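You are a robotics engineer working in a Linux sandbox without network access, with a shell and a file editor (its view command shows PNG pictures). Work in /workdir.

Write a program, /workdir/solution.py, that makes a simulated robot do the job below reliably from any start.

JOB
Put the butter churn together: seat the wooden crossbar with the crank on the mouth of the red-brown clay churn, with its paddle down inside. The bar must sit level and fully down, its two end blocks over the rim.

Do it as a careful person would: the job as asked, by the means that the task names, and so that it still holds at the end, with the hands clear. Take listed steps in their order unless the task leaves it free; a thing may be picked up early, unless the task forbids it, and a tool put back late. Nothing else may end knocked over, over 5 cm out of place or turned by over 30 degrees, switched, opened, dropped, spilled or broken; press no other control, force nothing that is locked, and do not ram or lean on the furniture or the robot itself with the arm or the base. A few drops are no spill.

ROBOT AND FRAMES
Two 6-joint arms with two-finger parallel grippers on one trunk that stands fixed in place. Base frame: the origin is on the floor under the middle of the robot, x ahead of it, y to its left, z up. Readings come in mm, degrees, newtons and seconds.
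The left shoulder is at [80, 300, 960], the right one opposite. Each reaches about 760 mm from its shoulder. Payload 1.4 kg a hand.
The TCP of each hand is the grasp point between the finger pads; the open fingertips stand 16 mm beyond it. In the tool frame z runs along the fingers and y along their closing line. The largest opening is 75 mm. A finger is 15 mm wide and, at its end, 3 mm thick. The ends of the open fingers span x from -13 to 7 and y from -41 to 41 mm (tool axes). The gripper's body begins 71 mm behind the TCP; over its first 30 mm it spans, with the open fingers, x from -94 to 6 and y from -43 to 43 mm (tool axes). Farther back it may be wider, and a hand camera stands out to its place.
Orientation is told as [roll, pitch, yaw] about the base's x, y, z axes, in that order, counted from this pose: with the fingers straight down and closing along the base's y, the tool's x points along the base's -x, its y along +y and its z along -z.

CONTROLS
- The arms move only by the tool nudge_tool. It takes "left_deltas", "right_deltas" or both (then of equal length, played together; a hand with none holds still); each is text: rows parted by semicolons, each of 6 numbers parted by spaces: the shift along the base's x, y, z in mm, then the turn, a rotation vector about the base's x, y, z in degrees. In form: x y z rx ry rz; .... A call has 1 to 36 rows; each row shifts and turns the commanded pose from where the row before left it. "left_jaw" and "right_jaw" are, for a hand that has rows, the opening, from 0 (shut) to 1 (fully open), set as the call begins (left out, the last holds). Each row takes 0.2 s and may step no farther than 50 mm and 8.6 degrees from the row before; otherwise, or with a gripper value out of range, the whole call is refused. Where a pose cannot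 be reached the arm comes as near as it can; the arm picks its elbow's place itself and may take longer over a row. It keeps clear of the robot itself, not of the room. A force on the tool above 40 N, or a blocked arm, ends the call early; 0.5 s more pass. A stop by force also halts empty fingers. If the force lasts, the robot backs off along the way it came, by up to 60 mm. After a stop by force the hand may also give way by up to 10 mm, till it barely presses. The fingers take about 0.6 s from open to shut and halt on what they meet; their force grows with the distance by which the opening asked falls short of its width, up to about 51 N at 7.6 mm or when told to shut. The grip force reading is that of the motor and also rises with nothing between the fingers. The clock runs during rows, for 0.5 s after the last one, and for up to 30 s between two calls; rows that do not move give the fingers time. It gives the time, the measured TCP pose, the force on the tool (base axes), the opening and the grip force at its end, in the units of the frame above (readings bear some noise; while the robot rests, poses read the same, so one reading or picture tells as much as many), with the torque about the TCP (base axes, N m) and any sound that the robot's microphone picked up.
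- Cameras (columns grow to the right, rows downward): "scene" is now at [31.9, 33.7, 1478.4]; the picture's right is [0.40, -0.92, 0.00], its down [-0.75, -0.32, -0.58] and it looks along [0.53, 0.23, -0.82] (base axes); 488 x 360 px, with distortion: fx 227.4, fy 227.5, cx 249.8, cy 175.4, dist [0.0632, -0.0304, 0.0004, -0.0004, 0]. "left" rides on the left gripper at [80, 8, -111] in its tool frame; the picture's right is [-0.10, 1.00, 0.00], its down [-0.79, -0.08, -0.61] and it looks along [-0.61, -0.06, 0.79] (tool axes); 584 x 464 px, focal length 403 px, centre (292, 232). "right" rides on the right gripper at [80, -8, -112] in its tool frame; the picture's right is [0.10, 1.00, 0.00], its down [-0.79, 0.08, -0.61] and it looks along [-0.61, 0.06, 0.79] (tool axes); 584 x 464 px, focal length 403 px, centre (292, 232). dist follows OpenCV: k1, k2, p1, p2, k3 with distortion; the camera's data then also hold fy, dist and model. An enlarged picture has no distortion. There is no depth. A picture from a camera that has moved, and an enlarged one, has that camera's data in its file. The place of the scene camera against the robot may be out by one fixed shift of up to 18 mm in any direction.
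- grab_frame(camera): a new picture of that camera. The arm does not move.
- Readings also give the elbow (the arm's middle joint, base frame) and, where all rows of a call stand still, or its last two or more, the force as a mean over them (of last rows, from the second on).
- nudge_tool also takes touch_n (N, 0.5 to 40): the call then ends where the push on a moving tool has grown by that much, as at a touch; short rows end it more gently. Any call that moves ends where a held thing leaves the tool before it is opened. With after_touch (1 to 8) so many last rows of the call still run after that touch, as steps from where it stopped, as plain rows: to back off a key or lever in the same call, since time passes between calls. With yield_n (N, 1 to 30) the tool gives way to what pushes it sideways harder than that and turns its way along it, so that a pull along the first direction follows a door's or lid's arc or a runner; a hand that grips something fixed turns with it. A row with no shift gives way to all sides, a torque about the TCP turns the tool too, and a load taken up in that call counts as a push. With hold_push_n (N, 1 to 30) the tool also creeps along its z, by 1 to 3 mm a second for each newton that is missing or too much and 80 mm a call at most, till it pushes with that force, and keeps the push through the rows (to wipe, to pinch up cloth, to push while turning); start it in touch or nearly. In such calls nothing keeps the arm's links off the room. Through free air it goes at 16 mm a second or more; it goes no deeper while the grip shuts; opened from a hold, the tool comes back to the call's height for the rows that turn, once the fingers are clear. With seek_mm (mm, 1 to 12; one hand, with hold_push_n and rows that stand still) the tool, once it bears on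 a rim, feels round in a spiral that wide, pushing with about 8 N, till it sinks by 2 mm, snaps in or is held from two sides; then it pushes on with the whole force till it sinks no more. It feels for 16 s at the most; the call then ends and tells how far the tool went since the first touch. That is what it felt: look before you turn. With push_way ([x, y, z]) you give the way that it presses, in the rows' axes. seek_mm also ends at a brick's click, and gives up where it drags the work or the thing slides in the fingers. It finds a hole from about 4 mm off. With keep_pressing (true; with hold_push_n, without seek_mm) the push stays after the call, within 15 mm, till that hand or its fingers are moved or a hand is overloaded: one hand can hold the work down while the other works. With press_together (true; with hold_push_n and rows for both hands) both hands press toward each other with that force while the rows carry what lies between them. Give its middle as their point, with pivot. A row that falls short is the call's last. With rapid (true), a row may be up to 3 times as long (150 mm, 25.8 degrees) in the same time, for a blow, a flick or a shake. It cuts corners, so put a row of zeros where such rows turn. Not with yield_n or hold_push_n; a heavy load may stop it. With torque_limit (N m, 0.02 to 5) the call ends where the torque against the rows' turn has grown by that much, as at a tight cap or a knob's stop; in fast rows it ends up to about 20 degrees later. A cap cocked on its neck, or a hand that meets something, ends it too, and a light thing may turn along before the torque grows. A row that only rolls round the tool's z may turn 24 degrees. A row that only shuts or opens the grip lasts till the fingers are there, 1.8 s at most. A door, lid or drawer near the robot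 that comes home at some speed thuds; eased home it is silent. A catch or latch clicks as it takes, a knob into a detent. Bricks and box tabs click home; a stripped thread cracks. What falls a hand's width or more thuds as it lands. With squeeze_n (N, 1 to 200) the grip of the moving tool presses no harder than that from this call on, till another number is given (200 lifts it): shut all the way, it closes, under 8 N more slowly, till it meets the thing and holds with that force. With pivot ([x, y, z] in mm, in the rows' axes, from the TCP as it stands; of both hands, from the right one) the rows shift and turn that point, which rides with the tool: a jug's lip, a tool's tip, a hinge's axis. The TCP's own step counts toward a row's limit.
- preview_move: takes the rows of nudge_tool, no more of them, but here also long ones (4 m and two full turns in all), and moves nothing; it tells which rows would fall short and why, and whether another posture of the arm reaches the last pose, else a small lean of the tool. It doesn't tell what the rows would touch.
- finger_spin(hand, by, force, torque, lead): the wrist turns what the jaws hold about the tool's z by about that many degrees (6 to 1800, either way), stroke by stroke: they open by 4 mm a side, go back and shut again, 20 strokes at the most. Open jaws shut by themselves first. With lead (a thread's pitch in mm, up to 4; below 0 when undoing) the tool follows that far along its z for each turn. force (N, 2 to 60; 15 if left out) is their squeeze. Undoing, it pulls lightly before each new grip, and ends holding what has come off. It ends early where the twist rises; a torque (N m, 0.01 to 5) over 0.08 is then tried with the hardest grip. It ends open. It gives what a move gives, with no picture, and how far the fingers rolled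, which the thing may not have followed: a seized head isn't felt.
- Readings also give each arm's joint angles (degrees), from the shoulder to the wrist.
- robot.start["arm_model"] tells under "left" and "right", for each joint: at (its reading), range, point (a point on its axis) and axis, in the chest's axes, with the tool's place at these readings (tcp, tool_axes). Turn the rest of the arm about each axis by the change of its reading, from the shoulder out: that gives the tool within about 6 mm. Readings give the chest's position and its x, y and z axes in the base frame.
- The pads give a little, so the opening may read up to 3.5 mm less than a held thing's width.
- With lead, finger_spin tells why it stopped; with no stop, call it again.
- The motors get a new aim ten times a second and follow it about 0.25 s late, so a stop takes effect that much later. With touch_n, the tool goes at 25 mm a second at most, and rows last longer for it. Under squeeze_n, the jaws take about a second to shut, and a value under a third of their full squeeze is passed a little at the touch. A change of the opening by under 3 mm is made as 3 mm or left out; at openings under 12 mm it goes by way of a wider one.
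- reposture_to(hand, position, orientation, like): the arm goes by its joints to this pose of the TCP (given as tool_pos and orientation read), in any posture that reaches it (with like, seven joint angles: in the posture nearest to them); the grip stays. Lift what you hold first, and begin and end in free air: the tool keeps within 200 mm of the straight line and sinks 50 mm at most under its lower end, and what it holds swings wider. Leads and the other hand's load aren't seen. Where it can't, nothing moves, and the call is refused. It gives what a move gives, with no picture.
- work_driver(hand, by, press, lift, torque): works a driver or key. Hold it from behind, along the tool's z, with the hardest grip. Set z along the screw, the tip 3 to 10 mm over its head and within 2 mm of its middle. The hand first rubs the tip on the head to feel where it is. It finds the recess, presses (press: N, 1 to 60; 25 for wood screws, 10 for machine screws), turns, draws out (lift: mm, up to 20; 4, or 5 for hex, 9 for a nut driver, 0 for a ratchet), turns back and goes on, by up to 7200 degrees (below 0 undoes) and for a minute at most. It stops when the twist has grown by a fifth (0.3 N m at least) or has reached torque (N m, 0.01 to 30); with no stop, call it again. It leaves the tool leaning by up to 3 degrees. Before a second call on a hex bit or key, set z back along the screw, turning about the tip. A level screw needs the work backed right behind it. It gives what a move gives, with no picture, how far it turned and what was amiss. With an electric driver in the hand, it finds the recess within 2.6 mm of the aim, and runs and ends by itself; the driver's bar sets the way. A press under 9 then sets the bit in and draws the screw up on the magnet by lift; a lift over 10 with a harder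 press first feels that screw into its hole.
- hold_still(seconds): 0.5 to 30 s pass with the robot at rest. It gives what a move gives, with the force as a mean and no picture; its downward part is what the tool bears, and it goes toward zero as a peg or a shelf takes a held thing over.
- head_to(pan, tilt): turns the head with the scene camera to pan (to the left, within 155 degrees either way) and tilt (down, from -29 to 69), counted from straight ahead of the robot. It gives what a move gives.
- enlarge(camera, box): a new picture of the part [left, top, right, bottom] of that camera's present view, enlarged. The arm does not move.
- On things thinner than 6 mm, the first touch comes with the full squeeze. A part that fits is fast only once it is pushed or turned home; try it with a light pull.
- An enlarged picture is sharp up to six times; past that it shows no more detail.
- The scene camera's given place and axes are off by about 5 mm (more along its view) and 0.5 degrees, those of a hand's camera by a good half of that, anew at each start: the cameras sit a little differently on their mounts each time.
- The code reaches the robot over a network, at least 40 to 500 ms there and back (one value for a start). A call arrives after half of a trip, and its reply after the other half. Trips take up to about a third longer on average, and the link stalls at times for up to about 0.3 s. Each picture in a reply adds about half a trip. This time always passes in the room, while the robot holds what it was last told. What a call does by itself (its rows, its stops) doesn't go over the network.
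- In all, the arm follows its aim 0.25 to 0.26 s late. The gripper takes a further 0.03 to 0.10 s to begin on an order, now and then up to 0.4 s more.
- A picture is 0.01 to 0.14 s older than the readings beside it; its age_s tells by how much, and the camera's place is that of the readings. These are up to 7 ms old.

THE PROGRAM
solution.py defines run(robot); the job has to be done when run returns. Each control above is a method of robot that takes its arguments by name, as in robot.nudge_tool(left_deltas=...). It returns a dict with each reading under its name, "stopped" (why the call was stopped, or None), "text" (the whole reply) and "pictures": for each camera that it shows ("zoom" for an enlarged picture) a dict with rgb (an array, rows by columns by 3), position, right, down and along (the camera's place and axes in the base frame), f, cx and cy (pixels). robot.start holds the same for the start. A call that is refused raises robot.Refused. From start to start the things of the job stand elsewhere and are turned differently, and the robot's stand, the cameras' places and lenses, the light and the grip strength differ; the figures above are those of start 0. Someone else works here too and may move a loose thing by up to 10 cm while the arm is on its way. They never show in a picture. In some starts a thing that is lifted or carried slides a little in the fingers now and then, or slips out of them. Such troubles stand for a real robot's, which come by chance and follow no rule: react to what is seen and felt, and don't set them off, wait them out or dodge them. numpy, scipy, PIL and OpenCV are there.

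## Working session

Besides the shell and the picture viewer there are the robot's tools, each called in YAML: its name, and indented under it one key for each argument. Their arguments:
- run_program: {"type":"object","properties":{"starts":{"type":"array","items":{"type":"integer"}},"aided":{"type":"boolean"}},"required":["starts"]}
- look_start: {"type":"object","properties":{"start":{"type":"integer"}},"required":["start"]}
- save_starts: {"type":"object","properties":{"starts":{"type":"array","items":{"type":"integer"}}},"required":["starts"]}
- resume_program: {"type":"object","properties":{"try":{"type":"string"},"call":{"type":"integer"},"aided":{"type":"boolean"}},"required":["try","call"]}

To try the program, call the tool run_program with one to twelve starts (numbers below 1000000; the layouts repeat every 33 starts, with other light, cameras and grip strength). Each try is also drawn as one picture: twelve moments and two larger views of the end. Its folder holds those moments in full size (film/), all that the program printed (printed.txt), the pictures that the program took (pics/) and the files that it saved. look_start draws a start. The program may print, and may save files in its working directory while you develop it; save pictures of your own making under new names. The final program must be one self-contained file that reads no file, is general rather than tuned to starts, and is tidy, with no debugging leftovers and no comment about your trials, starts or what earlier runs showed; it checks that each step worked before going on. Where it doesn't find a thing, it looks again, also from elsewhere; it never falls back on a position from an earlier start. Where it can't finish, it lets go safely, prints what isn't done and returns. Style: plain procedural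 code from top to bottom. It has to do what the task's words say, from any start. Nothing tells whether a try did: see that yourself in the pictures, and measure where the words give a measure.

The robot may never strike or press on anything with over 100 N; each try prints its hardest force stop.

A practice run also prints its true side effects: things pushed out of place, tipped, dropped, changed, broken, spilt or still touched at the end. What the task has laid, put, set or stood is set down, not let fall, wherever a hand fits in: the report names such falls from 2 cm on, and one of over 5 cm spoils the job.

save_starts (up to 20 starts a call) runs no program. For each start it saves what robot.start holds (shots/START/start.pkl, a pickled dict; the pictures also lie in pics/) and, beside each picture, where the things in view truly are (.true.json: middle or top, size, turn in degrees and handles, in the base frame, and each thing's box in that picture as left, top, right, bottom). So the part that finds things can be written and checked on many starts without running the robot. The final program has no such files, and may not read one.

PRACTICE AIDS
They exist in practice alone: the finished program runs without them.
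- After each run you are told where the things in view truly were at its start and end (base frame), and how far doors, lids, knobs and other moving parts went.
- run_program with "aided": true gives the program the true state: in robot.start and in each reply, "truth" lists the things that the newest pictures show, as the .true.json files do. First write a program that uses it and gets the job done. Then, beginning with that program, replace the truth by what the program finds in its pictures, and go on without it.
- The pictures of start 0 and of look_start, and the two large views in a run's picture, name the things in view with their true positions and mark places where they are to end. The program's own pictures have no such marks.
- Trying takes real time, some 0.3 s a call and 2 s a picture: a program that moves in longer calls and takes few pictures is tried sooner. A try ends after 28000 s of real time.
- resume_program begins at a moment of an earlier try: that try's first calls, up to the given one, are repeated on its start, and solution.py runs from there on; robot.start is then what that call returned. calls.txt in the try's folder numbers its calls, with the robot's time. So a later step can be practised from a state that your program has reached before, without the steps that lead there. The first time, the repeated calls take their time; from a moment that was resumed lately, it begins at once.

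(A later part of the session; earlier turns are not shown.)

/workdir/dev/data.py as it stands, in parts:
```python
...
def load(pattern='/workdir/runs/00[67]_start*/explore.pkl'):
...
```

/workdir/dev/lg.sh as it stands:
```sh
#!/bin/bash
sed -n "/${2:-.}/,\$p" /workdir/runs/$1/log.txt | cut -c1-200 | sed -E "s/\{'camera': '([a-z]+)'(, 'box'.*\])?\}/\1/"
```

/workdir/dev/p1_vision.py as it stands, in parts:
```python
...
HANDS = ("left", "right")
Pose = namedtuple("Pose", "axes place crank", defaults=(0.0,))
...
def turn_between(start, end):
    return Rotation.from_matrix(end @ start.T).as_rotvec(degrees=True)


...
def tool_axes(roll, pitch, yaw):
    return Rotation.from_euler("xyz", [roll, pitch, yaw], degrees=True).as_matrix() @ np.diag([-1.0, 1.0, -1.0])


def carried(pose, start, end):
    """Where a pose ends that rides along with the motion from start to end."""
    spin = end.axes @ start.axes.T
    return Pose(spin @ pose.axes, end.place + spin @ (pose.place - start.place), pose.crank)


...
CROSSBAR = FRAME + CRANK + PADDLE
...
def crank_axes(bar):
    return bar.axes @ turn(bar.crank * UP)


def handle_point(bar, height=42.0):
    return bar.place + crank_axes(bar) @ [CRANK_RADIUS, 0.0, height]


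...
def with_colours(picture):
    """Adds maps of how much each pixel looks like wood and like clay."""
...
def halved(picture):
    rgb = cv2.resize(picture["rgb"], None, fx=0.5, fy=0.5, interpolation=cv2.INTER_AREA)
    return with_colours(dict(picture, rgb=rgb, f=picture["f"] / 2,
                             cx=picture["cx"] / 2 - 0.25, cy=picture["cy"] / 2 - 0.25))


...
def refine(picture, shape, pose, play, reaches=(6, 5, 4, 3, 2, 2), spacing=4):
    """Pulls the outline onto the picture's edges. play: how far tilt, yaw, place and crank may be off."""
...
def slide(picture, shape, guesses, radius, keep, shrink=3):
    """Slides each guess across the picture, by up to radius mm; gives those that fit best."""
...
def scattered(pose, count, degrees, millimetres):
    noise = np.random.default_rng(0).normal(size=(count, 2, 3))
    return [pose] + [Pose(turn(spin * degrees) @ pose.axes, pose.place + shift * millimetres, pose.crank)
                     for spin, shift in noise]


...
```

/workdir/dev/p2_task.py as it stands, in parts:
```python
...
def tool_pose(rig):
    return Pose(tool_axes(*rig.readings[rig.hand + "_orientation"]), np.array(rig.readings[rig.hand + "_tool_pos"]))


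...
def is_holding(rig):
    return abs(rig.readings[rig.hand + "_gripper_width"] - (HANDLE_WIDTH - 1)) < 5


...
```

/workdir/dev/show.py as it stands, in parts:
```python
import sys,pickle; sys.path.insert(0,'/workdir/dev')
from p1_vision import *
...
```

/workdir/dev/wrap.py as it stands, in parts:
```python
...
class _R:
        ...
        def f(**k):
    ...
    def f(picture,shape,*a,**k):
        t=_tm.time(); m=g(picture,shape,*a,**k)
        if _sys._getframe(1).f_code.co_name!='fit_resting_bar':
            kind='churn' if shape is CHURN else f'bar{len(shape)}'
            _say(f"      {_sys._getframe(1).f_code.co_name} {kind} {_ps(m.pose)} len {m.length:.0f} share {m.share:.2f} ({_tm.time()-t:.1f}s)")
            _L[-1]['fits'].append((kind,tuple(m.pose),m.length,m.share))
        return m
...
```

```bash
cd /workdir && dev/lg.sh 013_start23 '>> carry' | grep -v -E "pic[0-9]|fit_churn" | head -75 | cut -c1-170
cat > dev/grips.py <<'E'
import sys,pickle,glob; sys.path.insert(0,'/workdir/dev')
from p1_vision import *
np.set_printoptions(precision=1,suppress=True,linewidth=200)
for d in sorted(glob.glob(f'/workdir/runs/{sys.argv[1]}*/log.pkl'),key=lambda f:int(f.split('start')[1].split('/')[0])):
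    L=pickle.load(open(d,'rb')); G=[]
    for e in L:
        h=e['k'].get('camera')
        if h in HANDS and e['state'][h+'_gripper_width']<30:
            t=Pose(tool_axes(*e['state'][h+'_orientation']),np.array(e['state'][h+'_tool_pos']))
            b=Pose(*e['fits'][-1][1]); G.append((t.axes.T@(handle_point(b)-t.place),t.axes.T@crank_axes(b),e['state'][h+'_gripper_width'],e['state'][h+'_finger_force'],e['fits'][-1][3]))
    if not G: print(d); continue
    dp=np.array([g[0]-G[0][0] for g in G]); dr=np.array([turn_between(G[0][1],g[1]) for g in G])
    print(d.split('/')[3],h if h in HANDS else '', 'grip',G[0][0],'max dp',np.abs(dp).max(0),'max dr',np.abs(dr).max(0),'w',G[0][2],'F',G[0][3],'minshare %.2f'%min(g[4] for g in G), 'lowers',open(d.replace('log.pkl','log.txt')).read().count('>> lower'))
E
python dev/grips.py 01[23]
```

```text
>> carry [np.float64(38.08311387664388)]
#25 t=55.8 right d=[  0.5  -0.5 189.    0.1   0.2  -0. ] jaw=None -> [566.1, 100.9, 1145.5] [11.6, -81.4, 26.4] w=21.6 F=[-7.4, -5.88, -7.05] stop=None
#26 t=58.9 right d=[ 2.4  2.4 39.6  3.6 -5.  -0.1] jaw=None -> [569.1, 104.4, 1193.1] [51.2, -88.0, -13.1] w=20.2 F=[0.15, -0.56, 0.93] stop=None
      sight_bar bar13 [ 622.9  108.5 1145.7] yaw 2 tilt 2.7 cr 180 len 436 share 0.31 (0.9s)
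      sight_bar bar13 [ 620.1  105.4 1144.2] yaw 3 tilt 2.3 cr 181 len 540 share 0.37 (3.2s)
#29 t=67.5 right d=[  18.6 -246.4   -5.8    1.5   -2.6  -14.9] jaw=None -> [589.2, -139.6, 1185.8] [126.5, -87.8, -103.6] w=20.2 F=[-2.08, 0.05, -1.61] stop=None
      sight_bar bar13 [ 640.  -151.2 1138.5] yaw -11 tilt 2.8 cr 180 len 617 share 0.42 (0.8s)
>> seat []
      sight_bar bar13 [ 637.1 -155.7 1136.3] yaw -10 tilt 2.4 cr 179 len 658 share 0.44 (1.1s)
      watch bar13 [ 643.5 -145.7 1131.8] yaw -10 tilt 1.1 cr 180 len 554 share 0.57 (1.1s)
>> lower [60]
#34 t=77.5 right d=[  10.6   -0.6 -115.    -1.    -0.5    0. ] jaw=None -> [597.6, -141.1, 1071.2] [128.2, -88.4, -105.4] w=19.3 F=[0.31, 0.14, 0.26] stop=None
      sight_bar bar13 [ 637.3 -155.3 1019.3] yaw -8 tilt 0.4 cr 179 len 572 share 0.37 (1.0s)
      watch bar10 [ 644.6 -150.2 1012.9] yaw -9 tilt 3.0 cr 180 len 433 share 0.44 (0.9s)
>> lower [31.5]
#37 t=82.9 right d=[  7.2   3.  -26.1   0.1  -3.    0. ] jaw=None -> [605.3, -138.6, 1044.4] [-177.3, -86.2, -159.6] w=19.3 F=[-0.01, 0.04, 0.28] stop=None
      sight_bar bar13 [ 646.9 -153.8  993.9] yaw -7 tilt 2.9 cr 179 len 783 share 0.47 (1.2s)
      watch bar10 [ 658.8 -149.1  986.4] yaw -9 tilt 0.7 cr 180 len 445 share 0.42 (1.1s)
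>> lower [31.5]
#40 t=88.1 right d=[-4.2  1.3  2.8  0.7  0.   0. ] jaw=None -> [602.7, -137.6, 1040.3] [176.3, -86.6, -153.2] w=19.3 F=[4.35, 0.59, -2.02] stop=None
      sight_bar bar13 [ 644.2 -152.8  989.6] yaw -7 tilt 2.4 cr 179 len 787 share 0.48 (1.2s)
      watch bar10 [ 656.2 -149.3  981.4] yaw -9 tilt 0.7 cr 180 len 451 share 0.41 (0.7s)
>> lower [31.5]
#43 t=93.1 right d=[ 9.   0.7 -2.2  0.5 -0.5  0. ] jaw=None -> [608.4, -137.3, 1036.5] [174.2, -86.3, -151.2] w=19.3 F=[-5.64, -1.19, -1.76] stop=None
      sight_bar bar13 [ 649.8 -152.4  985.9] yaw -7 tilt 2.6 cr 179 len 766 share 0.46 (1.1s)
      watch bar10 [ 661.5 -147.5  978.4] yaw -9 tilt 0.4 cr 180 len 445 share 0.41 (0.5s)
>> lower [31.5]
#46 t=98.5 right d=[-5.9 -0.2  8.8  0.3 -0.3  0. ] jaw=None -> [608.2, -136.4, 1038.3] [174.2, -86.2, -151.1] w=19.3 F=[4.38, 1.04, -4.61] stop=None
      sight_bar bar13 [ 649.9 -151.   987.7] yaw -7 tilt 2.7 cr 179 len 804 share 0.50 (1.4s)
      watch bar10 [ 661.1 -147.3  979.7] yaw -9 tilt 0.4 cr 180 len 454 share 0.42 (0.5s)
>> lower [31.5]
#49 t=103.7 right d=[-5.6 -0.3  7.5  0.3 -0.4  0. ] jaw=None -> [603.6, -136.1, 1053.4] [171.3, -84.9, -148.1] w=19.3 F=[5.69, 1.36, -3.69] stop=None
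      sight_bar bar13 [ 646.  -150.4 1003. ] yaw -7 tilt 3.9 cr 179 len 805 share 0.50 (1.3s)
      watch bar10 [ 656.5 -146.4  996.2] yaw -9 tilt 1.1 cr 180 len 450 share 0.43 (0.4s)
!! seat the crossbar did not line up with the churn
>> back_out []
>> put_back []
#52 t=111.2 right d=[ -0.    0.  136.9   0.   -0.    0. ] jaw=None -> [602.2, -137.2, 1193.1] [171.6, -84.7, -148.6] w=19.3 F=[-5.56, -1.67, -5.11] stop=None
#53 t=116.3 right d=[-19.1 245.8  -1.    0.8   2.3   7.8] jaw=None -> [582.9, 109.1, 1198.4] [165.8, -85.5, -135.3] w=19.3 F=[-3.01, -3.1, -2.95] stop=None
#54 t=120.6 right d=[   0.2   -0.5 -169.3    1.     1.5    0.2] jaw=None -> [580.6, 108.4, 1029.3] [143.6, -85.8, -113.2] w=19.3 F=[-0.65, -0.22, -1.69] stop=None
#55 t=123.3 right d=[  2.5   0.2 -33.2   0.3  -0.    0.2] jaw=None -> [582.6, 109.3, 1007.3] [148.5, -84.4, -117.8] w=19.3 F=[-0.47, 0.53, 1.31] stop=None
#56 t=125.2 right d=[  0.5  -0.7 -11.2  -0.8   1.   -0.1] jaw=None -> [582.9, 109.5, 1006.9] [151.5, -83.7, -120.7] w=19.3 F=[-1.09, -0.16, 1.06] stop=None
#57 t=127.1 right d=[  0.2  -0.9 -10.8  -1.3   1.6  -0.2] jaw=None -> [583.1, 109.8, 1006.8] [151.8, -83.6, -121.0] w=19.3 F=[-2.28, -0.3, 1.77] stop=None
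#58 t=129.0 right d=[ -0.   -1.2 -10.7  -1.3   1.7  -0.1] jaw=None -> [583.1, 109.8, 1006.3] [151.3, -83.7, -120.5] w=19.3 F=[-3.06, -1.98, 2.17] stop=None
>> let_go []
#59 t=132.4 right d=[0. 0. 0. 0. 0. 0.] jaw=1 -> [582.5, 110.4, 1007.3] [152.0, -83.6, -121.1] w=75.0 F=[-0.12, 0.16, 0.09] stop=None
#60 t=135.1 right d=[-43.  -25.6   6.    0.    0.    0. ] jaw=None -> [543.7, 79.9, 986.3] [127.7, -86.9, -97.3] w=75.0 F=[4.67, 3.33, -1.77] stop=None
#61 t=138.3 right d=[-38.5 -15.5 101.  -20.8  30.6   1.1] jaw=None -> [503.6, 63.3, 1099.4] [-0.1, -56.5, 30.7] w=75.0 F=[-5.07, -5.03, -4.37] stop=None
>> park []
#62 t=142.7 right d=[-211.5 -173.2  -29.4   -6.6    9.5    8.7] jaw=None -> [295.4, -105.3, 1068.9] [0.3, -45.2, 38.8] w=75.0 F=[1.62, 2.57, 1.98] stop=None
#63 t=147.3 right d=[  36.5 -321.5    1.1   -0.2    0.2  -64. ] jaw=None -> [326.3, -427.9, 1064.6] [-0.2, -43.8, -24.3] w=75.0 F=[-1.58, 2.12, -3.64] stop=None
>> survey []
      find_bar bar10 [ 640.7 -173.6  941.9] yaw 161 tilt 5.5 cr 137 len 138 share 0.13 (0.8s)
      find_bar bar13 [636.2 109.5 942.7] yaw 179 tilt 0.2 cr -1 len 972 share 0.83 (0.9s)
>> pick_up [np.float64(38.58159139678697)]
#70 t=160.3 right d=[-31.8 315.    5.4   0.3  -1.2  63. ] jaw=None -> [296.0, -118.0, 1070.6] [0.2, -45.0, 37.7] w=75.0 F=[-1.35, -2.36, -3.71] stop=None
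#71 t=164.1 right d=[165.6 138.5 -61.3   2.9  -4.2   0.7] jaw=None -> [461.3, 20.8, 1012.2] [-0.5, -50.4, 39.3] w=75.0 F=[-4.78, -4.22, -1.78] stop=None
      check_unmoved bar13 [636.7 109.8 942.1] yaw 179 tilt 0.3 cr -0 len 436 share 0.65 (0.2s)
      sight_bar bar13 [625.1 108.9 955.8] yaw 178 tilt 3.3 cr 0 len 913 share 0.72 (0.5s)
#74 t=169.2 right d=[ 35.5  34.  -11.4  16.9 -17.6  -0.6] jaw=None -> [499.9, 55.8, 1008.0] [5.5, -75.3, 33.3] w=75.0 F=[0.36, -0.27, 2.44] stop=None
      sight_bar bar13 [622.1 107.2 954.9] yaw 179 tilt 3.0 cr -0 len 1024 share 0.72 (0.6s)
#76 t=172.9 right d=[ 29.2  25.2 -11.9   7.8  -9.3  -0.3] jaw=None -> [526.0, 79.3, 989.3] [29.2, -86.0, 9.6] w=75.0 F=[-4.14, -4.07, 1.32] stop=None
      sight_bar bar13 [620.5 104.8 953.8] yaw 179 tilt 2.7 cr -0 len 1067 share 0.77 (0.6s)
#78 t=176.6 right d=[36.6 27.6  5.6  0.1 -1.  -0.2] jaw=None -> [563.1, 108.9, 999.8] [46.5, -87.7, -7.6] w=75.0 F=[-3.86, -3.49, 1.17] stop=None
      sight_bar bar13 [620.  103.1 951.9] yaw 178 tilt 3.1 cr -1 len 927 share 0.67 (0.8s)
#80 t=179.9 right d=[-1.1 -2.9 -6.9 -0.6  0.4 -0.2] jaw=None -> [563.4, 108.3, 998.1] [40.5, -87.7, -1.7] w=75.0 F=[0.7, 0.25, 1.55] stop=None
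      sight_bar bar13 [620.3 102.8 951.6] yaw 178 tilt 3.1 cr -1 len 968 share 0.68 (0.8s)
#82 t=183.4 right d=[-1.1 -2.6 -5.5 -0.4  0.4 -0.1] jaw=None -> [562.7, 105.7, 991.3] [30.5, -87.1, 7.9] w=75.0 F=[1.09, 0.79, 2.35] stop=None
      sight_bar bar13 [620.9 102.  951.8] yaw 178 tilt 3.0 cr -1 len 1112 share 0.67 (0.9s)
#84 t=187.7 right d=[0. 0. 0. 0. 0. 0.] jaw=0 -> [562.7, 105.6, 990.9] [30.5, -87.1, 8.0] w=22.3 F=[0.38, 0.46, 2.12] stop=None
      sight_bar bar13 [620.8 102.1 951.8] yaw 178 tilt 3.0 cr -0 len 1093 share 0.66 (0.8s)
>> carry [np.float64(38.58159139678697)]
#86 t=194.3 right d=[  0.2  -0.2 190.    0.1   0.2  -0. ] jaw=None -> [559.8, 102.4, 1139.9] [12.2, -81.0, 26.3] w=21.8 F=[-3.47, -2.91, -3.16] stop=None
#87 t=197.3 right d=[ 3.1  3.  41.   3.7 -5.  -0.1] jaw=None -> [564.5, 106.8, 1185.5] [39.2, -87.1, -1.0] w=21.8 F=[-2.75, -2.43, -1.69] stop=None
      sight_bar bar13 [ 619.2  102.  1143. ] yaw 180 tilt 2.1 cr -0 len 1042 share 0.62 (0.7s)
012_start5  grip [ 3.4 -2.3 -6.3] max dp [0.5 9.4 8.8] max dr [12.1  0.2  1.3] w 21.4 F 60.2 minshare 0.63 lowers 4
012_start14  grip [-2.7  0.7 -5. ] max dp [0.2 2.1 0.7] max dr [1.5 0.3 0.8] w 21.6 F 59.0 minshare 0.47 lowers 4
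012_start15  grip [ 2.2  2.7 -4.5] max dp [0.2 2.  0.6] max dr [2.3 0.1 0.4] w 21.6 F 53.1 minshare 0.65 lowers 4
012_start16  grip [ 0.  -1.1 -2. ] max dp [0.6 0.8 1.1] max dr [0.5 0.4 0.7] w 22.0 F 59.4 minshare 0.43 lowers 4
013_start17  grip [ 2.7  0.9 -5.9] max dp [3.5 1.4 7. ] max dr [3.  5.1 1.2] w 22.1 F 51.6 minshare 0.46 lowers 5
013_start18  grip [ 0.7  0.2 -5.2] max dp [0.7 4.6 1. ] max dr [4.9 0.2 0.6] w 21.6 F 51.2 minshare 0.50 lowers 4
013_start19  grip [-0.9  0.2 -5.7] max dp [4.4 1.7 8.9] max dr [2.  1.  0.5] w 21.4 F 57.9 minshare 0.43 lowers 9
013_start20  grip [ 5.3  0.5 -5.3] max dp [0.2 0.9 0.7] max dr [1.5 0.2 0.1] w 21.4 F 56.9 minshare 0.60 lowers 4
013_start21  grip [ 2.8  0.5 -5.2] max dp [0.5 0.7 1.4] max dr [1.2 0.4 0.3] w 21.1 F 49.6 minshare 0.63 lowers 4
013_start22  grip [ 4.3 -3.7 -3.4] max dp [0.5 0.5 0.9] max dr [0.6 0.1 0.2] w 22.0 F 56.2 minshare 0.63 lowers 4
013_start23  grip [ 3.6 -0.9 -6.4] max dp [ 6.6  4.7 15.4] max dr [6.5 6.1 1.4] w 21.8 F 52.4 minshare 0.31 lowers 10
013_start24  grip [ 2.4 -0.1 -5.4] max dp [0.5 0.3 1. ] max dr [0.5 0.3 0.3] w 21.4 F 49.7 minshare 0.45 lowers 4
013_start25  grip [ 0.1 -1.8 -3.6] max dp [0.5 0.4 0.7] max dr [0.9 0.4 0.5] w 21.6 F 49.8 minshare 0.59 lowers 9
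013_start26  grip [ 3.4 -2.2 -5.6] max dp [0.7 0.6 1.2] max dr [1.8 0.4 0.5] w 21.2 F 58.0 minshare 0.51 lowers 4
013_start27  grip [ 4.4 -0.7 -7.1] max dp [0.9 1.5 0.9] max dr [1.1 0.4 0.2] w 21.2 F 59.4 minshare 0.61 lowers 4
013_start28  grip [ 5.1  3.3 -5.4] max dp [0.3 0.1 0.3] max dr [0.5 0.1 0.1] w 21.6 F 52.9 minshare 0.62 lowers 4
```

```bash
cd /workdir && cat > dev/grips2.py <<'E'
import sys,pickle,glob; sys.path.insert(0,'/workdir/dev')
from p1_vision import *
np.set_printoptions(precision=1,suppress=True,linewidth=200)
for d in sys.argv[1:]:
    L=pickle.load(open(f'/workdir/runs/{d}/log.pkl','rb')); G=None; print(d)
    for i,e in enumerate(L):
        h=e['k'].get('camera')
        if h in HANDS and e['state'][h+'_gripper_width']<30:
            t=Pose(tool_axes(*e['state'][h+'_orientation']),np.array(e['state'][h+'_tool_pos']))
            b=Pose(*e['fits'][-1][1]); A=t.axes.T@crank_axes(b)
            if G is None: G=A
            print('  pic',i,'#',e['n'],e['state']['time_s'],t.axes.T@(handle_point(b)-t.place),turn_between(G,A),'cr %.0f'%b.crank,e['state'][h+'_gripper_width'],e['state'][h+'_finger_force'],'%.0f %.2f'%e['fits'][-1][2:])
E
python dev/grips2.py 012_start5 013_start17 013_start19 013_start23; dev/lg.sh 013_start23 '>> seat' | grep fit_churn | head -9;  dev/lg.sh 013_start23 | grep -m1 fit_churn
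```

```text
012_start5
  pic 11 # 24 40.9 [ 3.4 -2.3 -6.3] [0. 0. 0.] cr 0 21.4 60.2 1073 0.64
  pic 12 # 27 49.4 [ 3.6 -0.1 -4.8] [ 3.  -0.2  0.4] cr -3 21.4 60.3 1048 0.63
  pic 13 # 29 55.3 [ 3.5  1.  -3.4] [ 4.3 -0.1  0.6] cr -4 21.6 60.4 1141 0.69
  pic 15 # 31 55.3 [ 3.6  2.  -2.6] [ 5.6 -0.1  0.7] cr -5 21.6 60.4 1154 0.70
  pic 17 # 34 63.5 [ 3.2  3.9 -0.6] [ 8.  -0.1  0.9] cr -8 21.6 60.4 1151 0.69
  pic 19 # 37 67.6 [2.9 7.1 2.5] [12.1 -0.1  1.3] cr -12 21.6 60.1 1152 0.70
013_start17
  pic 11 # 24 42.0 [ 2.7  0.9 -5.9] [0. 0. 0.] cr 180 22.1 51.6 1140 0.65
  pic 12 # 27 50.6 [ 3.5  0.9 -7.7] [-1.6  3.7 -0. ] cr 180 21.8 51.8 873 0.58
  pic 13 # 29 56.7 [ 3.2  1.3 -7.5] [-2.   3.5 -0.4] cr 180 21.9 52.2 828 0.55
  pic 15 # 31 56.7 [ 3.4  1.2 -7.5] [-2.   3.5 -0.4] cr 180 21.9 52.2 821 0.55
  pic 17 # 34 65.0 [  5.2   0.4 -12.4] [-2.6  4.3  0.1] cr 180 21.4 51.5 827 0.55
  pic 19 # 37 69.2 [  6.1  -0.5 -12.8] [-3.   5.1  1.2] cr 180 20.9 52.1 680 0.46
  pic 21 # 40 73.0 [  5.9  -0.2 -12.9] [-3.   5.1  1.2] cr 180 20.9 51.9 696 0.47
013_start19
  pic 11 # 24 42.2 [-0.9  0.2 -5.7] [0. 0. 0.] cr 180 21.4 57.9 1003 0.61
  pic 12 # 27 50.9 [ 1.5  0.7 -7.2] [-1.8  0.8 -0.2] cr 179 20.3 57.8 715 0.43
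  pic 13 # 29 56.6 [  2.8   1.9 -13.7] [-2.   1.  -0.5] cr 179 20.3 57.7 1001 0.60
  pic 15 # 31 56.6 [  3.5   1.4 -14.4] [-2.   0.6 -0.2] cr 179 20.3 57.7 1005 0.59
  pic 17 # 34 65.2 [  3.3   1.8 -14.5] [-2.   0.6 -0.2] cr 179 20.3 57.8 1131 0.67
  pic 19 # 37 69.3 [  3.3   1.9 -14.7] [-2.   0.6 -0.2] cr 179 20.3 58.3 1121 0.66
013_start23
  pic 11 # 24 49.2 [ 3.6 -0.9 -6.4] [0. 0. 0.] cr 180 21.8 52.4 1113 0.67
  pic 12 # 27 58.9 [ 3.   3.7 -2.7] [-1.8  5.1  0.5] cr 180 20.2 53.4 436 0.31
  pic 13 # 28 58.9 [ 5.5  1.  -9. ] [-4.2  4.   0.3] cr 181 20.2 53.4 540 0.37
  pic 14 # 30 67.5 [ 5.5  1.3 -9.3] [-4.1  4.4 -0. ] cr 180 20.2 52.8 617 0.42
  pic 16 # 32 67.5 [  8.3  -1.  -13.9] [-3.9  4.1 -0.9] cr 179 20.2 52.8 658 0.44
  pic 18 # 35 77.5 [  9.6   2.9 -20.3] [-5.9  5.8 -1.3] cr 179 19.3 52.7 572 0.37
  pic 20 # 38 82.9 [ 10.1   2.  -21.7] [-6.4  6.  -1.3] cr 179 19.3 53.0 783 0.47
  pic 22 # 41 88.1 [  9.9   1.7 -21.5] [-6.5  6.  -1.3] cr 179 19.3 53.1 787 0.48
  pic 24 # 44 93.1 [  9.9   1.7 -21.8] [-6.5  6.1 -1.3] cr 179 19.3 52.7 766 0.46
  pic 26 # 47 98.5 [ 10.    2.1 -21.3] [-6.4  6.1 -1.4] cr 179 19.3 52.5 804 0.50
  pic 28 # 50 103.7 [ 10.2   1.6 -21.9] [-6.4  6.1 -1.3] cr 179 19.3 52.7 805 0.50
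  pic 42 # 85 187.7 [-1.6 -0.7 -4.5] [ 2.6 -0.2  0.1] cr -0 22.3 52.8 1093 0.66
  pic 43 # 88 197.3 [ 0.2 -1.2 -7.5] [ 0.9  1.8 -0. ] cr -0 21.8 53.5 1042 0.62
  pic 44 # 90 203.9 [ 0.8  0.9 -9.6] [-0.1  3.7 -0.4] cr -0 21.2 53.3 640 0.43
  pic 46 # 92 203.9 [  2.5  -0.9 -12.3] [-0.7  2.8 -0.2] cr -0 21.2 53.3 860 0.55
  pic 48 # 95 213.8 [  2.3  -1.1 -12.3] [-0.8  3.1 -0. ] cr -0 21.2 52.8 1023 0.67
  pic 50 # 98 219.2 [  2.3  -0.9 -12.3] [-0.8  3.   0. ] cr -0 21.2 53.1 1009 0.65
      fit_churn churn [ 654.5 -146.9  957.7] yaw -0 tilt 0.2 cr 0 len 476 share 0.90 (0.2s)
      fit_churn churn [ 654.3 -146.9  957.7] yaw 0 tilt 0.3 cr 0 len 454 share 0.88 (0.5s)
      fit_churn churn [ 655.3 -147.2  956.6] yaw 0 tilt 0.2 cr 0 len 357 share 0.54 (0.3s)
      fit_churn churn [ 654.6 -147.2  957.2] yaw 0 tilt 0.1 cr 0 len 309 share 0.42 (0.7s)
      fit_churn churn [ 665.6 -148.2  947.9] yaw 0 tilt 0.1 cr 0 len 326 share 0.45 (0.4s)
      fit_churn churn [ 655.9 -147.4  955.9] yaw 0 tilt 0.1 cr 0 len 314 share 0.43 (0.6s)
      fit_churn churn [ 655.3 -147.3  956.6] yaw 0 tilt 0.2 cr 0 len 323 share 0.44 (0.3s)
      fit_churn churn [ 684.5 -149.6  932.4] yaw 0 tilt 0.6 cr 0 len 300 share 0.43 (0.3s)
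      fit_churn churn [ 654.6 -147.2  957.4] yaw 0 tilt 0.4 cr 0 len 867 share 0.92 (0.3s)
      fit_churn churn [ 654.6 -147.2  957.5] yaw 0 tilt 0.4 cr 0 len 869 share 0.92 (0.3s)
```

```bash
cd /workdir && for s in 19 25 26; do echo == $s; dev/lg.sh 013_start$s | grep -m1 fit_churn; dev/lg.sh 013_start$s '>> seat' | grep -v -E "pic[0-9]|sight_bar" | sed '/>> let_go/,$d' | sed -E 's/ yaw -?0 tilt.*//; s/ jaw=None//; s/ stop=None//; s/ cr .* len/ len/' | tr '\n' ' ' | sed 's/>> /\n/g' | tr -s ' ' | cut -c1-290; echo; done
```

```text
== 19
      fit_churn churn [624.5 -60.8 955.5] yaw -0 tilt 0.5 cr 0 len 856 share 0.93 (0.3s)

seat [] fit_churn churn [624.7 -60.6 955.1] watch bar13 [ 610.6 -56.5 1139.3] yaw -7 tilt 1.4 len 512 share 0.48 (0.4s) fit_churn churn [624.4 -60.7 955.4] 
lower [60] #33 t=65.2 right d=[ 14.2 -3.3 -123.8 -1.3 0.4 0. ] -> [591.1, -52.3, 1055.0] [28.1, -84.9, 3.4] w=20.3 F=[-0.14, 0.46, 0.28] watch bar10 [ 622.8 -63. 1014.3] yaw -7 tilt 0.9 len 402 share 0.37 (0.6s) fit_churn churn [624.3 -60.8 955.7] 
lower [31.5] #36 t=69.3 right d=[ 1. 2.3 -28. -0.2 -0.8 0. ] -> [591.9, -50.7, 1026.6] [24.3, -85.3, 7.3] w=20.3 F=[0.68, 0.27, 0.73] watch bar10 [623.8 -63.2 987.1] yaw -7 tilt 0.4 len 424 share 0.35 (0.5s) fit_churn churn [624. -60.9 956. ] 
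lower [5] #39 t=73.5 right d=[ 0.4 2.4 -26.9 -0. -0.4 0. ] -> [591.3, -49.5, 999.8] [19.7, -85.7, 12.0] w=20.3 F=[0.98, -0.11, -0.18] watch bar10 [623.5 -63.7 961.2] yaw -7 tilt 0.2 len 497 share 0.38 (0.7s) fit_churn churn [622.9 -61.1 956.9] 
lower [-8] #41 t=76.2 right d=[ 1.1 2.8 -13.6 0.1 0.1 0. ] -> [594.6, -46.0, 999.1] [30.9, -87.7, 0.9] w=20.3 F=[-0.99, -1.52, 2.13] watch bar10 [628.4 -60.2 962. ] yaw -7 tilt 2.2 len 532 share 0.44 (1.5s) fit_churn churn [628.1 -60.8 951.9] 
lower [-8] #43 t=78.9 right d=[ -2.3 -0.1 -12.9 -0.7 2.1 0. ] -> [594.3, -45.9, 998.8] [31.8, -87.8, 0.0] w=20.3 F=[0.55, -0.55, 1.42] watch bar10 [628.3 -60.2 962.3] yaw -7 tilt 2.4 len 532 share 0.44 (1.3s) fit_churn churn [627.4 -60.8 952.6] 
lower [-8] #45 t=81.7 right d=[ -2. -0.1 -13.2 -0.8 2.3 0. ] -> [593.9, -45.6, 998.3] [30.8, -87.7, 0.9] w=20.3 F=[0.14, -0.61, 3.69] watch bar10 [628.8 -60.2 961.9] yaw -7 tilt 2.4 len 520 share 0.42 (0.5s) fit_churn churn [624.8 -61. 955. ] 
lower [31.5] #47 t=84.7 right d=[-2.4 -0.3 26.9 -0.5 2.4 0. ] -> [593.2, -47.1, 1001.1] [17.4, -83.8, 14.0] w=20.3 F=[0.42, 0.11, -4.04] watch bar10 [624.5 -62.5 961.4] yaw -8 tilt 1.5 len 424 share 0.34 (0.8s) fit_churn churn [622.4 -61.2 957.3] 
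lower [5] #49 t=87.3 right d=[-1.2 1.4 -1.9 0.4 -1.5 0. ] -> [592.3, -46.6, 1000.8] [17.1, -84.1, 14.3] w=20.3 F=[5.09, 1.07, -1.18] watch bar10 [623.7 -62.5 961.4] yaw -8 tilt 1.3 len 428 share 0.34 (0.5s) fit_churn churn [622.1 -61.2 957.4] 
lower [-8] #51 t=89.9 right d=[ -0.2 1.4 -14.8 0.3 -1.3 0. ] -> [591.5, -45.6, 997.2] [21.8, -85.9, 9.7] w=20.3 F=[-0.6, -0.6, 2.91] watch bar10 [625.1 -60.7 959. ] yaw -7 tilt 0.5 len 493 share 0.37 (0.5s) fit_churn churn [624.2 -61. 955.7] 

== 25
      fit_churn churn [ 627.7 -191.1  949.4] yaw 0 tilt 0.7 cr 0 len 893 share 0.95 (0.3s)

seat [] fit_churn churn [ 626.7 -190.4 950.4] watch bar13 [ 622.9 -187.2 1134.4] yaw 164 tilt 1.6 len 521 share 0.55 (1.0s) fit_churn churn [ 626.6 -190.5 950.3] 
lower [60] #37 t=63.8 right d=[ 4.8 -2.6 -125.5 -1.6 -0. 0. ] -> [576.5, -165.1, 1064.3] [13.1, -85.2, 9.9] w=21.6 F=[0.44, 0.32, -0.11] watch bar10 [ 622.7 -187.2 1010.4] yaw 164 tilt 0.9 len 470 share 0.47 (0.4s) fit_churn churn [ 627.5 -191. 949.6] 
lower [31.5] #40 t=67.5 right d=[ 4.4 -3.4 -30.4 -0.6 -0.7 0. ] -> [579.6, -167.9, 1033.2] [7.6, -85.5, 15.4] w=21.6 F=[0.14, 0.72, 0.22] watch bar10 [ 626.2 -190.3 979.7] yaw 164 tilt 0.5 len 483 share 0.41 (1.4s) fit_churn churn [ 627.8 -191.1 949.4] 
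lower [5] #43 t=71.0 right d=[ 1.1 -0.8 -25.7 0. -0.5 0. ] -> [580.6, -170.1, 1007.7] [2.9, -86.1, 19.9] w=21.6 F=[0.43, 0.92, 1.05] watch bar10 [ 628.7 -192.6 954.1] yaw 164 tilt 0.5 len 517 share 0.40 (0.5s) fit_churn churn [ 626.8 -191.1 949.8] 
lower [-8] #45 t=73.2 right d=[ -1. 1.2 -12.5 0.5 0. 0. ] -> [582.2, -168.9, 1007.3] [-9.4, -88.6, 32.3] w=21.6 F=[0.18, -0.1, 2.32] watch bar10 [ 631.6 -191.7 956.7] yaw 165 tilt 2.3 len 553 share 0.44 (1.1s) fit_churn churn [ 627.1 -191.1 949.4] 
lower [-8] #47 t=75.5 right d=[ -2.3 0.8 -13. -0.2 2.3 0. ] -> [581.8, -168.4, 1006.8] [-6.1, -88.5, 29.0] w=21.6 F=[0.85, 0.13, 2.7] watch bar10 [ 631.8 -191.7 956.5] yaw 165 tilt 2.4 len 555 share 0.44 (0.5s) fit_churn churn [ 627.1 -191.1 949.4] 
lower [-8] #49 t=77.6 right d=[ -2.5 0.9 -12.8 -0.3 2.4 0. ] -> [581.5, -167.3, 1006.3] [-0.4, -88.6, 23.3] w=21.6 F=[-0.65, -0.4, 4.3] watch bar10 [ 631.9 -191.8 956.4] yaw 165 tilt 2.4 len 554 share 0.44 (0.8s) fit_churn churn [ 627.1 -191.1 949.5] 
lower [31.5] #51 t=80.3 right d=[-2.6 1. 26.8 -0.4 2.4 0. ] -> [578.4, -168.9, 1008.9] [9.6, -83.8, 12.9] w=21.6 F=[-0.12, -0.5, -4.33] watch bar10 [ 625.9 -195.1 953.1] yaw 163 tilt 2.0 len 446 share 0.34 (0.5s) fit_churn churn [ 627. -191.1 949.5] 
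lower [5] #53 t=82.5 right d=[ 0.4 3.7 -0.4 0.5 -1.9 0. ] -> [577.2, -166.4, 1008.0] [8.9, -84.2, 13.4] w=21.6 F=[1.69, -0.95, 0.75] watch bar10 [ 624.8 -193.1 952.8] yaw 162 tilt 1.7 len 425 share 0.32 (0.5s) fit_churn churn [ 627.1 -191.1 949.6] 
lower [-8] #55 t=84.7 right d=[ 1.7 1.7 -12.8 0.5 -1.6 0. ] -> [579.1, -164.6, 1005.6] [15.6, -86.9, 6.9] w=21.6 F=[-0.7, -0.68, 3.13] watch bar10 [ 628.3 -190.2 952.4] yaw 163 tilt 0.4 len 507 share 0.38 (0.6s) fit_churn churn [ 627. -191.1 949.6] 

== 26
      fit_churn churn [ 594.8 -223.5  961.8] yaw 0 tilt 0.6 cr 0 len 876 share 0.93 (0.3s)

seat [] fit_churn churn [ 594.5 -223.2 962. ] watch bar13 [ 595.6 -219.6 1140.9] yaw -18 tilt 1.8 len 616 share 0.63 (0.9s) fit_churn churn [ 594.3 -223.1 962.1] 
lower [60] #31 t=61.0 right d=[ -0.6 -2.5 -119.6 -1.8 0.2 0. ] -> [544.2, -212.7, 1056.5] [1.2, -85.8, 19.0] w=21.2 F=[-0.12, 0.38, 1.0] watch bar10 [ 589.9 -220.6 1023. ] yaw -18 tilt 1.1 len 495 share 0.50 (0.5s) fit_churn churn [ 594.6 -223.4 962. ] 
lower [31.5] #34 t=65.3 right d=[ 4.4 -2.2 -30.6 -0.9 -0.6 0. ] -> [547.3, -215.8, 1025.4] [-14.3, -86.0, 34.3] w=21.2 F=[0.08, 0.48, 0.77] watch bar10 [ 594.3 -225.2 992.4] yaw -19 tilt 0.3 len 505 share 0.46 (0.5s) fit_churn churn [ 594.6 -223.5 962. ] 
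lower [5] #37 t=69.1 right d=[ 0.5 1.5 -25.5 0.2 -0.1 0. ] -> [548.6, -214.5, 1000.1] [-14.9, -86.0, 35.0] w=21.2 F=[0.62, 0.12, 1.09] watch bar10 [ 596.1 -225.3 967.2] yaw -19 tilt 0.4 len 542 share 0.45 (0.8s) fit_churn churn [ 594.1 -223.5 962.2] 
lower [-8] #39 t=71.5 right d=[ -1.4 1.4 -13.3 0.4 -0.1 0. ] -> [549.0, -213.2, 998.4] [-47.7, -87.9, 67.8] w=21.2 F=[0.35, -0.67, 2.38] watch bar10 [ 598.7 -225.1 967.6] yaw -18 tilt 2.2 len 556 share 0.47 (0.7s) fit_churn churn [ 594.4 -223.5 962.1] 
```

```bash
cd /workdir && cat > dev/t7.py <<'E'
import sys,pickle,glob,time; sys.path.insert(0,'/workdir/dev')
from p1_vision import *
from multiprocessing import Pool
np.set_printoptions(precision=1,suppress=True,linewidth=200)
O=Pose(np.eye(3),np.zeros(3))
def match2(picture, shape, guesses, radius, play, keep=4):
    half=halved(picture); quarter=halved(half)
    starts = slide(picture, shape, guesses, radius, keep) + guesses[:1]
    rough=[refine(quarter, shape, start, play, (6, 5, 4, 3, 3)).pose for start in starts]
    starts += [refine(half, shape, start, play, (6, 5, 4, 3)).pose for start in starts+rough]
    best = max((refine(picture, shape, start, play) for start in starts), key=lambda fit: fit.length)
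    return refine(picture, shape, best.pose, play, (3, 2, 2), 2)
def twice(f):
    def g(p,s,gs,r,play):
        m=f(p,s,gs,r,play); return f(p,s,scattered(m.pose,50,1.5,2.5),r,play)
    return g
cases=[]
for d in ('013_start17','013_start19','013_start23','013_start24','012_start14'):
    L=pickle.load(open(f'/workdir/runs/{d}/log.pkl','rb')); G=None
    for i,e in enumerate(L[:30]):
        h=e['k'].get('camera')
        if h in HANDS and e['state'][h+'_gripper_width']<30:
            t=Pose(tool_axes(*e['state'][h+'_orientation']),np.array(e['state'][h+'_tool_pos']))
            if G is None: G=carried(Pose(*e['fits'][-1][1]),t,O); continue
            if i in (12,14,18,19,20): cases.append((d,i,e['pic'],t,G))
def job(c):
    d,i,pic,t,G=c; pic=with_colours(pic); prior=carried(G,O,t); out=f'{d} {i}'
    for f,dg,mm in ((match,1.5,2.5),(match2,1.5,2.5),(match,3,5),(match2,3,5),(twice(match),3,5)):
        t0=time.process_time(); m=f(pic,CROSSBAR,scattered(prior,50,dg,mm),15,(4,4,8,0))
        out+=f' | {t.axes.T@(handle_point(m.pose)-t.place)} {m.length:.0f} {time.process_time()-t0:.1f}s'
    return out
with Pool(4) as p:
    for l in p.map(job,cases): print(l)
E
nproc; OMP_NUM_THREADS=1 python dev/t7.py; for s in 17 18 19 20 21 22 23 24 25 26 27 28; do python - <<E
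import pickle,numpy as np
L=pickle.load(open('runs/013_start$s/log.pkl','rb')); b=L[-1]['fits'][-1]; c=L[-2]['fits'][-1]
print($s,(b[1][1]-c[1][1]).round(1),round(np.degrees(np.arccos(b[1][0][2,2])),1),round(b[2]),round(b[3],2),round(c[2]),round(c[3],2),end=' ; ')
E
done
```

```text
2
013_start17 12 | [ 3.5  0.9 -7.7] 873 0.8s | [ 3.5  0.9 -7.7] 873 1.2s | [ 2.8  2.1 -6.2] 649 0.8s | [ 3.5  0.9 -7.7] 873 1.3s | [ 3.5  0.9 -7.7] 873 1.6s
013_start17 19 | [  7.1   7.1 -10.7] 494 0.8s | [ 5.2  8.6 -8.2] 497 1.2s | [  5.5   0.2 -11.6] 704 0.9s | [  5.5   0.2 -11.6] 704 1.3s | [  5.9  -0.2 -12.2] 733 1.7s
013_start19 12 | [ 1.6 -0.1 -7.9] 714 0.8s | [  2.6  -1.4 -10.2] 802 1.2s | [ 1.2  0.5 -7. ] 673 0.8s | [  2.6  -1.4 -10.2] 801 1.3s | [  2.6  -1.4 -10.2] 801 1.5s
013_start19 19 | [  3.3   1.1 -15.4] 1121 0.8s | [  3.3   1.1 -15.4] 1121 1.2s | [  3.3   1.1 -15.4] 1121 0.8s | [  3.3   1.1 -15.4] 1121 1.3s | [  3.3   1.1 -15.4] 1121 1.6s
013_start23 12 | [ 3.   4.  -2.6] 433 0.8s | [ 5.4  1.5 -9. ] 597 1.2s | [  5.4  -3.7 -12.2] 605 0.8s | [  7.9  -1.5 -14.2] 691 1.3s | [  7.9  -1.6 -14.2] 696 1.7s
013_start23 14 | [ 3.3  4.  -2.6] 404 0.8s | [ 5.3  2.1 -8.5] 578 1.2s | [  5.9   1.1 -10. ] 603 0.8s | [  5.9   1.1 -10. ] 603 1.3s | [  7.2  -0.3 -12.5] 651 1.6s
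013_start23 18 | [ -8.1  -5.3 -16.1] 386 0.8s | [ -8.1  -5.3 -16.1] 385 1.2s | [ 6.1  1.9 -8.7] 331 0.9s | [  6.6   4.4 -15.7] 346 1.3s | [  8.7  -0.5 -15.8] 405 1.8s
013_start23 20 | [-12.2   1.8  -7.6] 351 0.8s | [  7.3  12.9 -20.6] 380 1.2s | [-1.6  9.3 12.9] 374 0.8s | [2.6 5.3 1.2] 383 1.2s | [-1.2  9.  12. ] 378 1.5s
013_start24 12 | [ 2.3  0.  -4.5] 859 0.8s | [ 2.3  0.  -4.5] 859 1.1s | [ 2.3  0.  -4.5] 859 0.8s | [ 2.3  0.  -4.5] 859 1.2s | [ 2.3  0.  -4.5] 860 1.6s
013_start24 19 | [ 1.9  0.2 -4.6] 923 0.8s | [ 1.9  0.2 -4.6] 923 1.1s | [ 1.9  0.2 -4.6] 923 0.8s | [ 1.9  0.2 -4.6] 923 1.2s | [ 1.9  0.2 -4.6] 923 1.6s
012_start14 12 | [-2.5  1.2 -5.9] 907 0.8s | [-2.5  1.2 -5.9] 907 1.3s | [-2.5  1.2 -5.9] 908 0.9s | [-2.5  1.2 -5.9] 908 1.2s | [-2.5  1.2 -5.9] 908 1.7s
012_start14 19 | [-2.9  1.2 -4.9] 1003 0.8s | [-2.9  1.2 -4.9] 1003 1.3s | [-3.3  0.9 -4.6] 1057 0.9s | [-3.3  0.9 -4.6] 1057 1.2s | [-2.9  1.2 -4.9] 1004 1.6s
17 [ 1.6 -0.3  0.9] 0.4 663 0.63 769 0.83 ; 18 [ 3.3  0.8 -2.6] 0.0 629 0.58 734 0.79 ; 19 [ 2.9 -0.2  0.9] 0.1 791 0.71 778 0.84 ; 20 [ 5.3 -0.6  1.2] 0.2 763 0.71 776 0.84 ; 21 [6.2 1.1 1.2] 0.4 728 0.66 816 0.87 ; 22 [ 1.1 -0.5  0.8] 0.6 658 0.62 775 0.83 ; 23 [ 2.1 -1.8  1.3] 0.1 718 0.68 788 0.83 ; 24 [ 4.1 -0.2  1.8] 0.3 709 0.67 789 0.83 ; 25 [0.5 1.  1.6] 0.6 663 0.62 783 0.83 ; 26 [ 4.3 -1.6  1.2] 0.4 702 0.66 803 0.85 ; 27 [ 2.  -0.8  1. ] 0.6 684 0.64 783 0.84 ; 28 [1.2 1.6 0.9] 0.4 671 0.62 774 0.84 ; 
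```

```bash
cd /workdir && python dev/show.py 013_start23:11,12,16,20,21 013_start19:19
```

```text
(no output)
```

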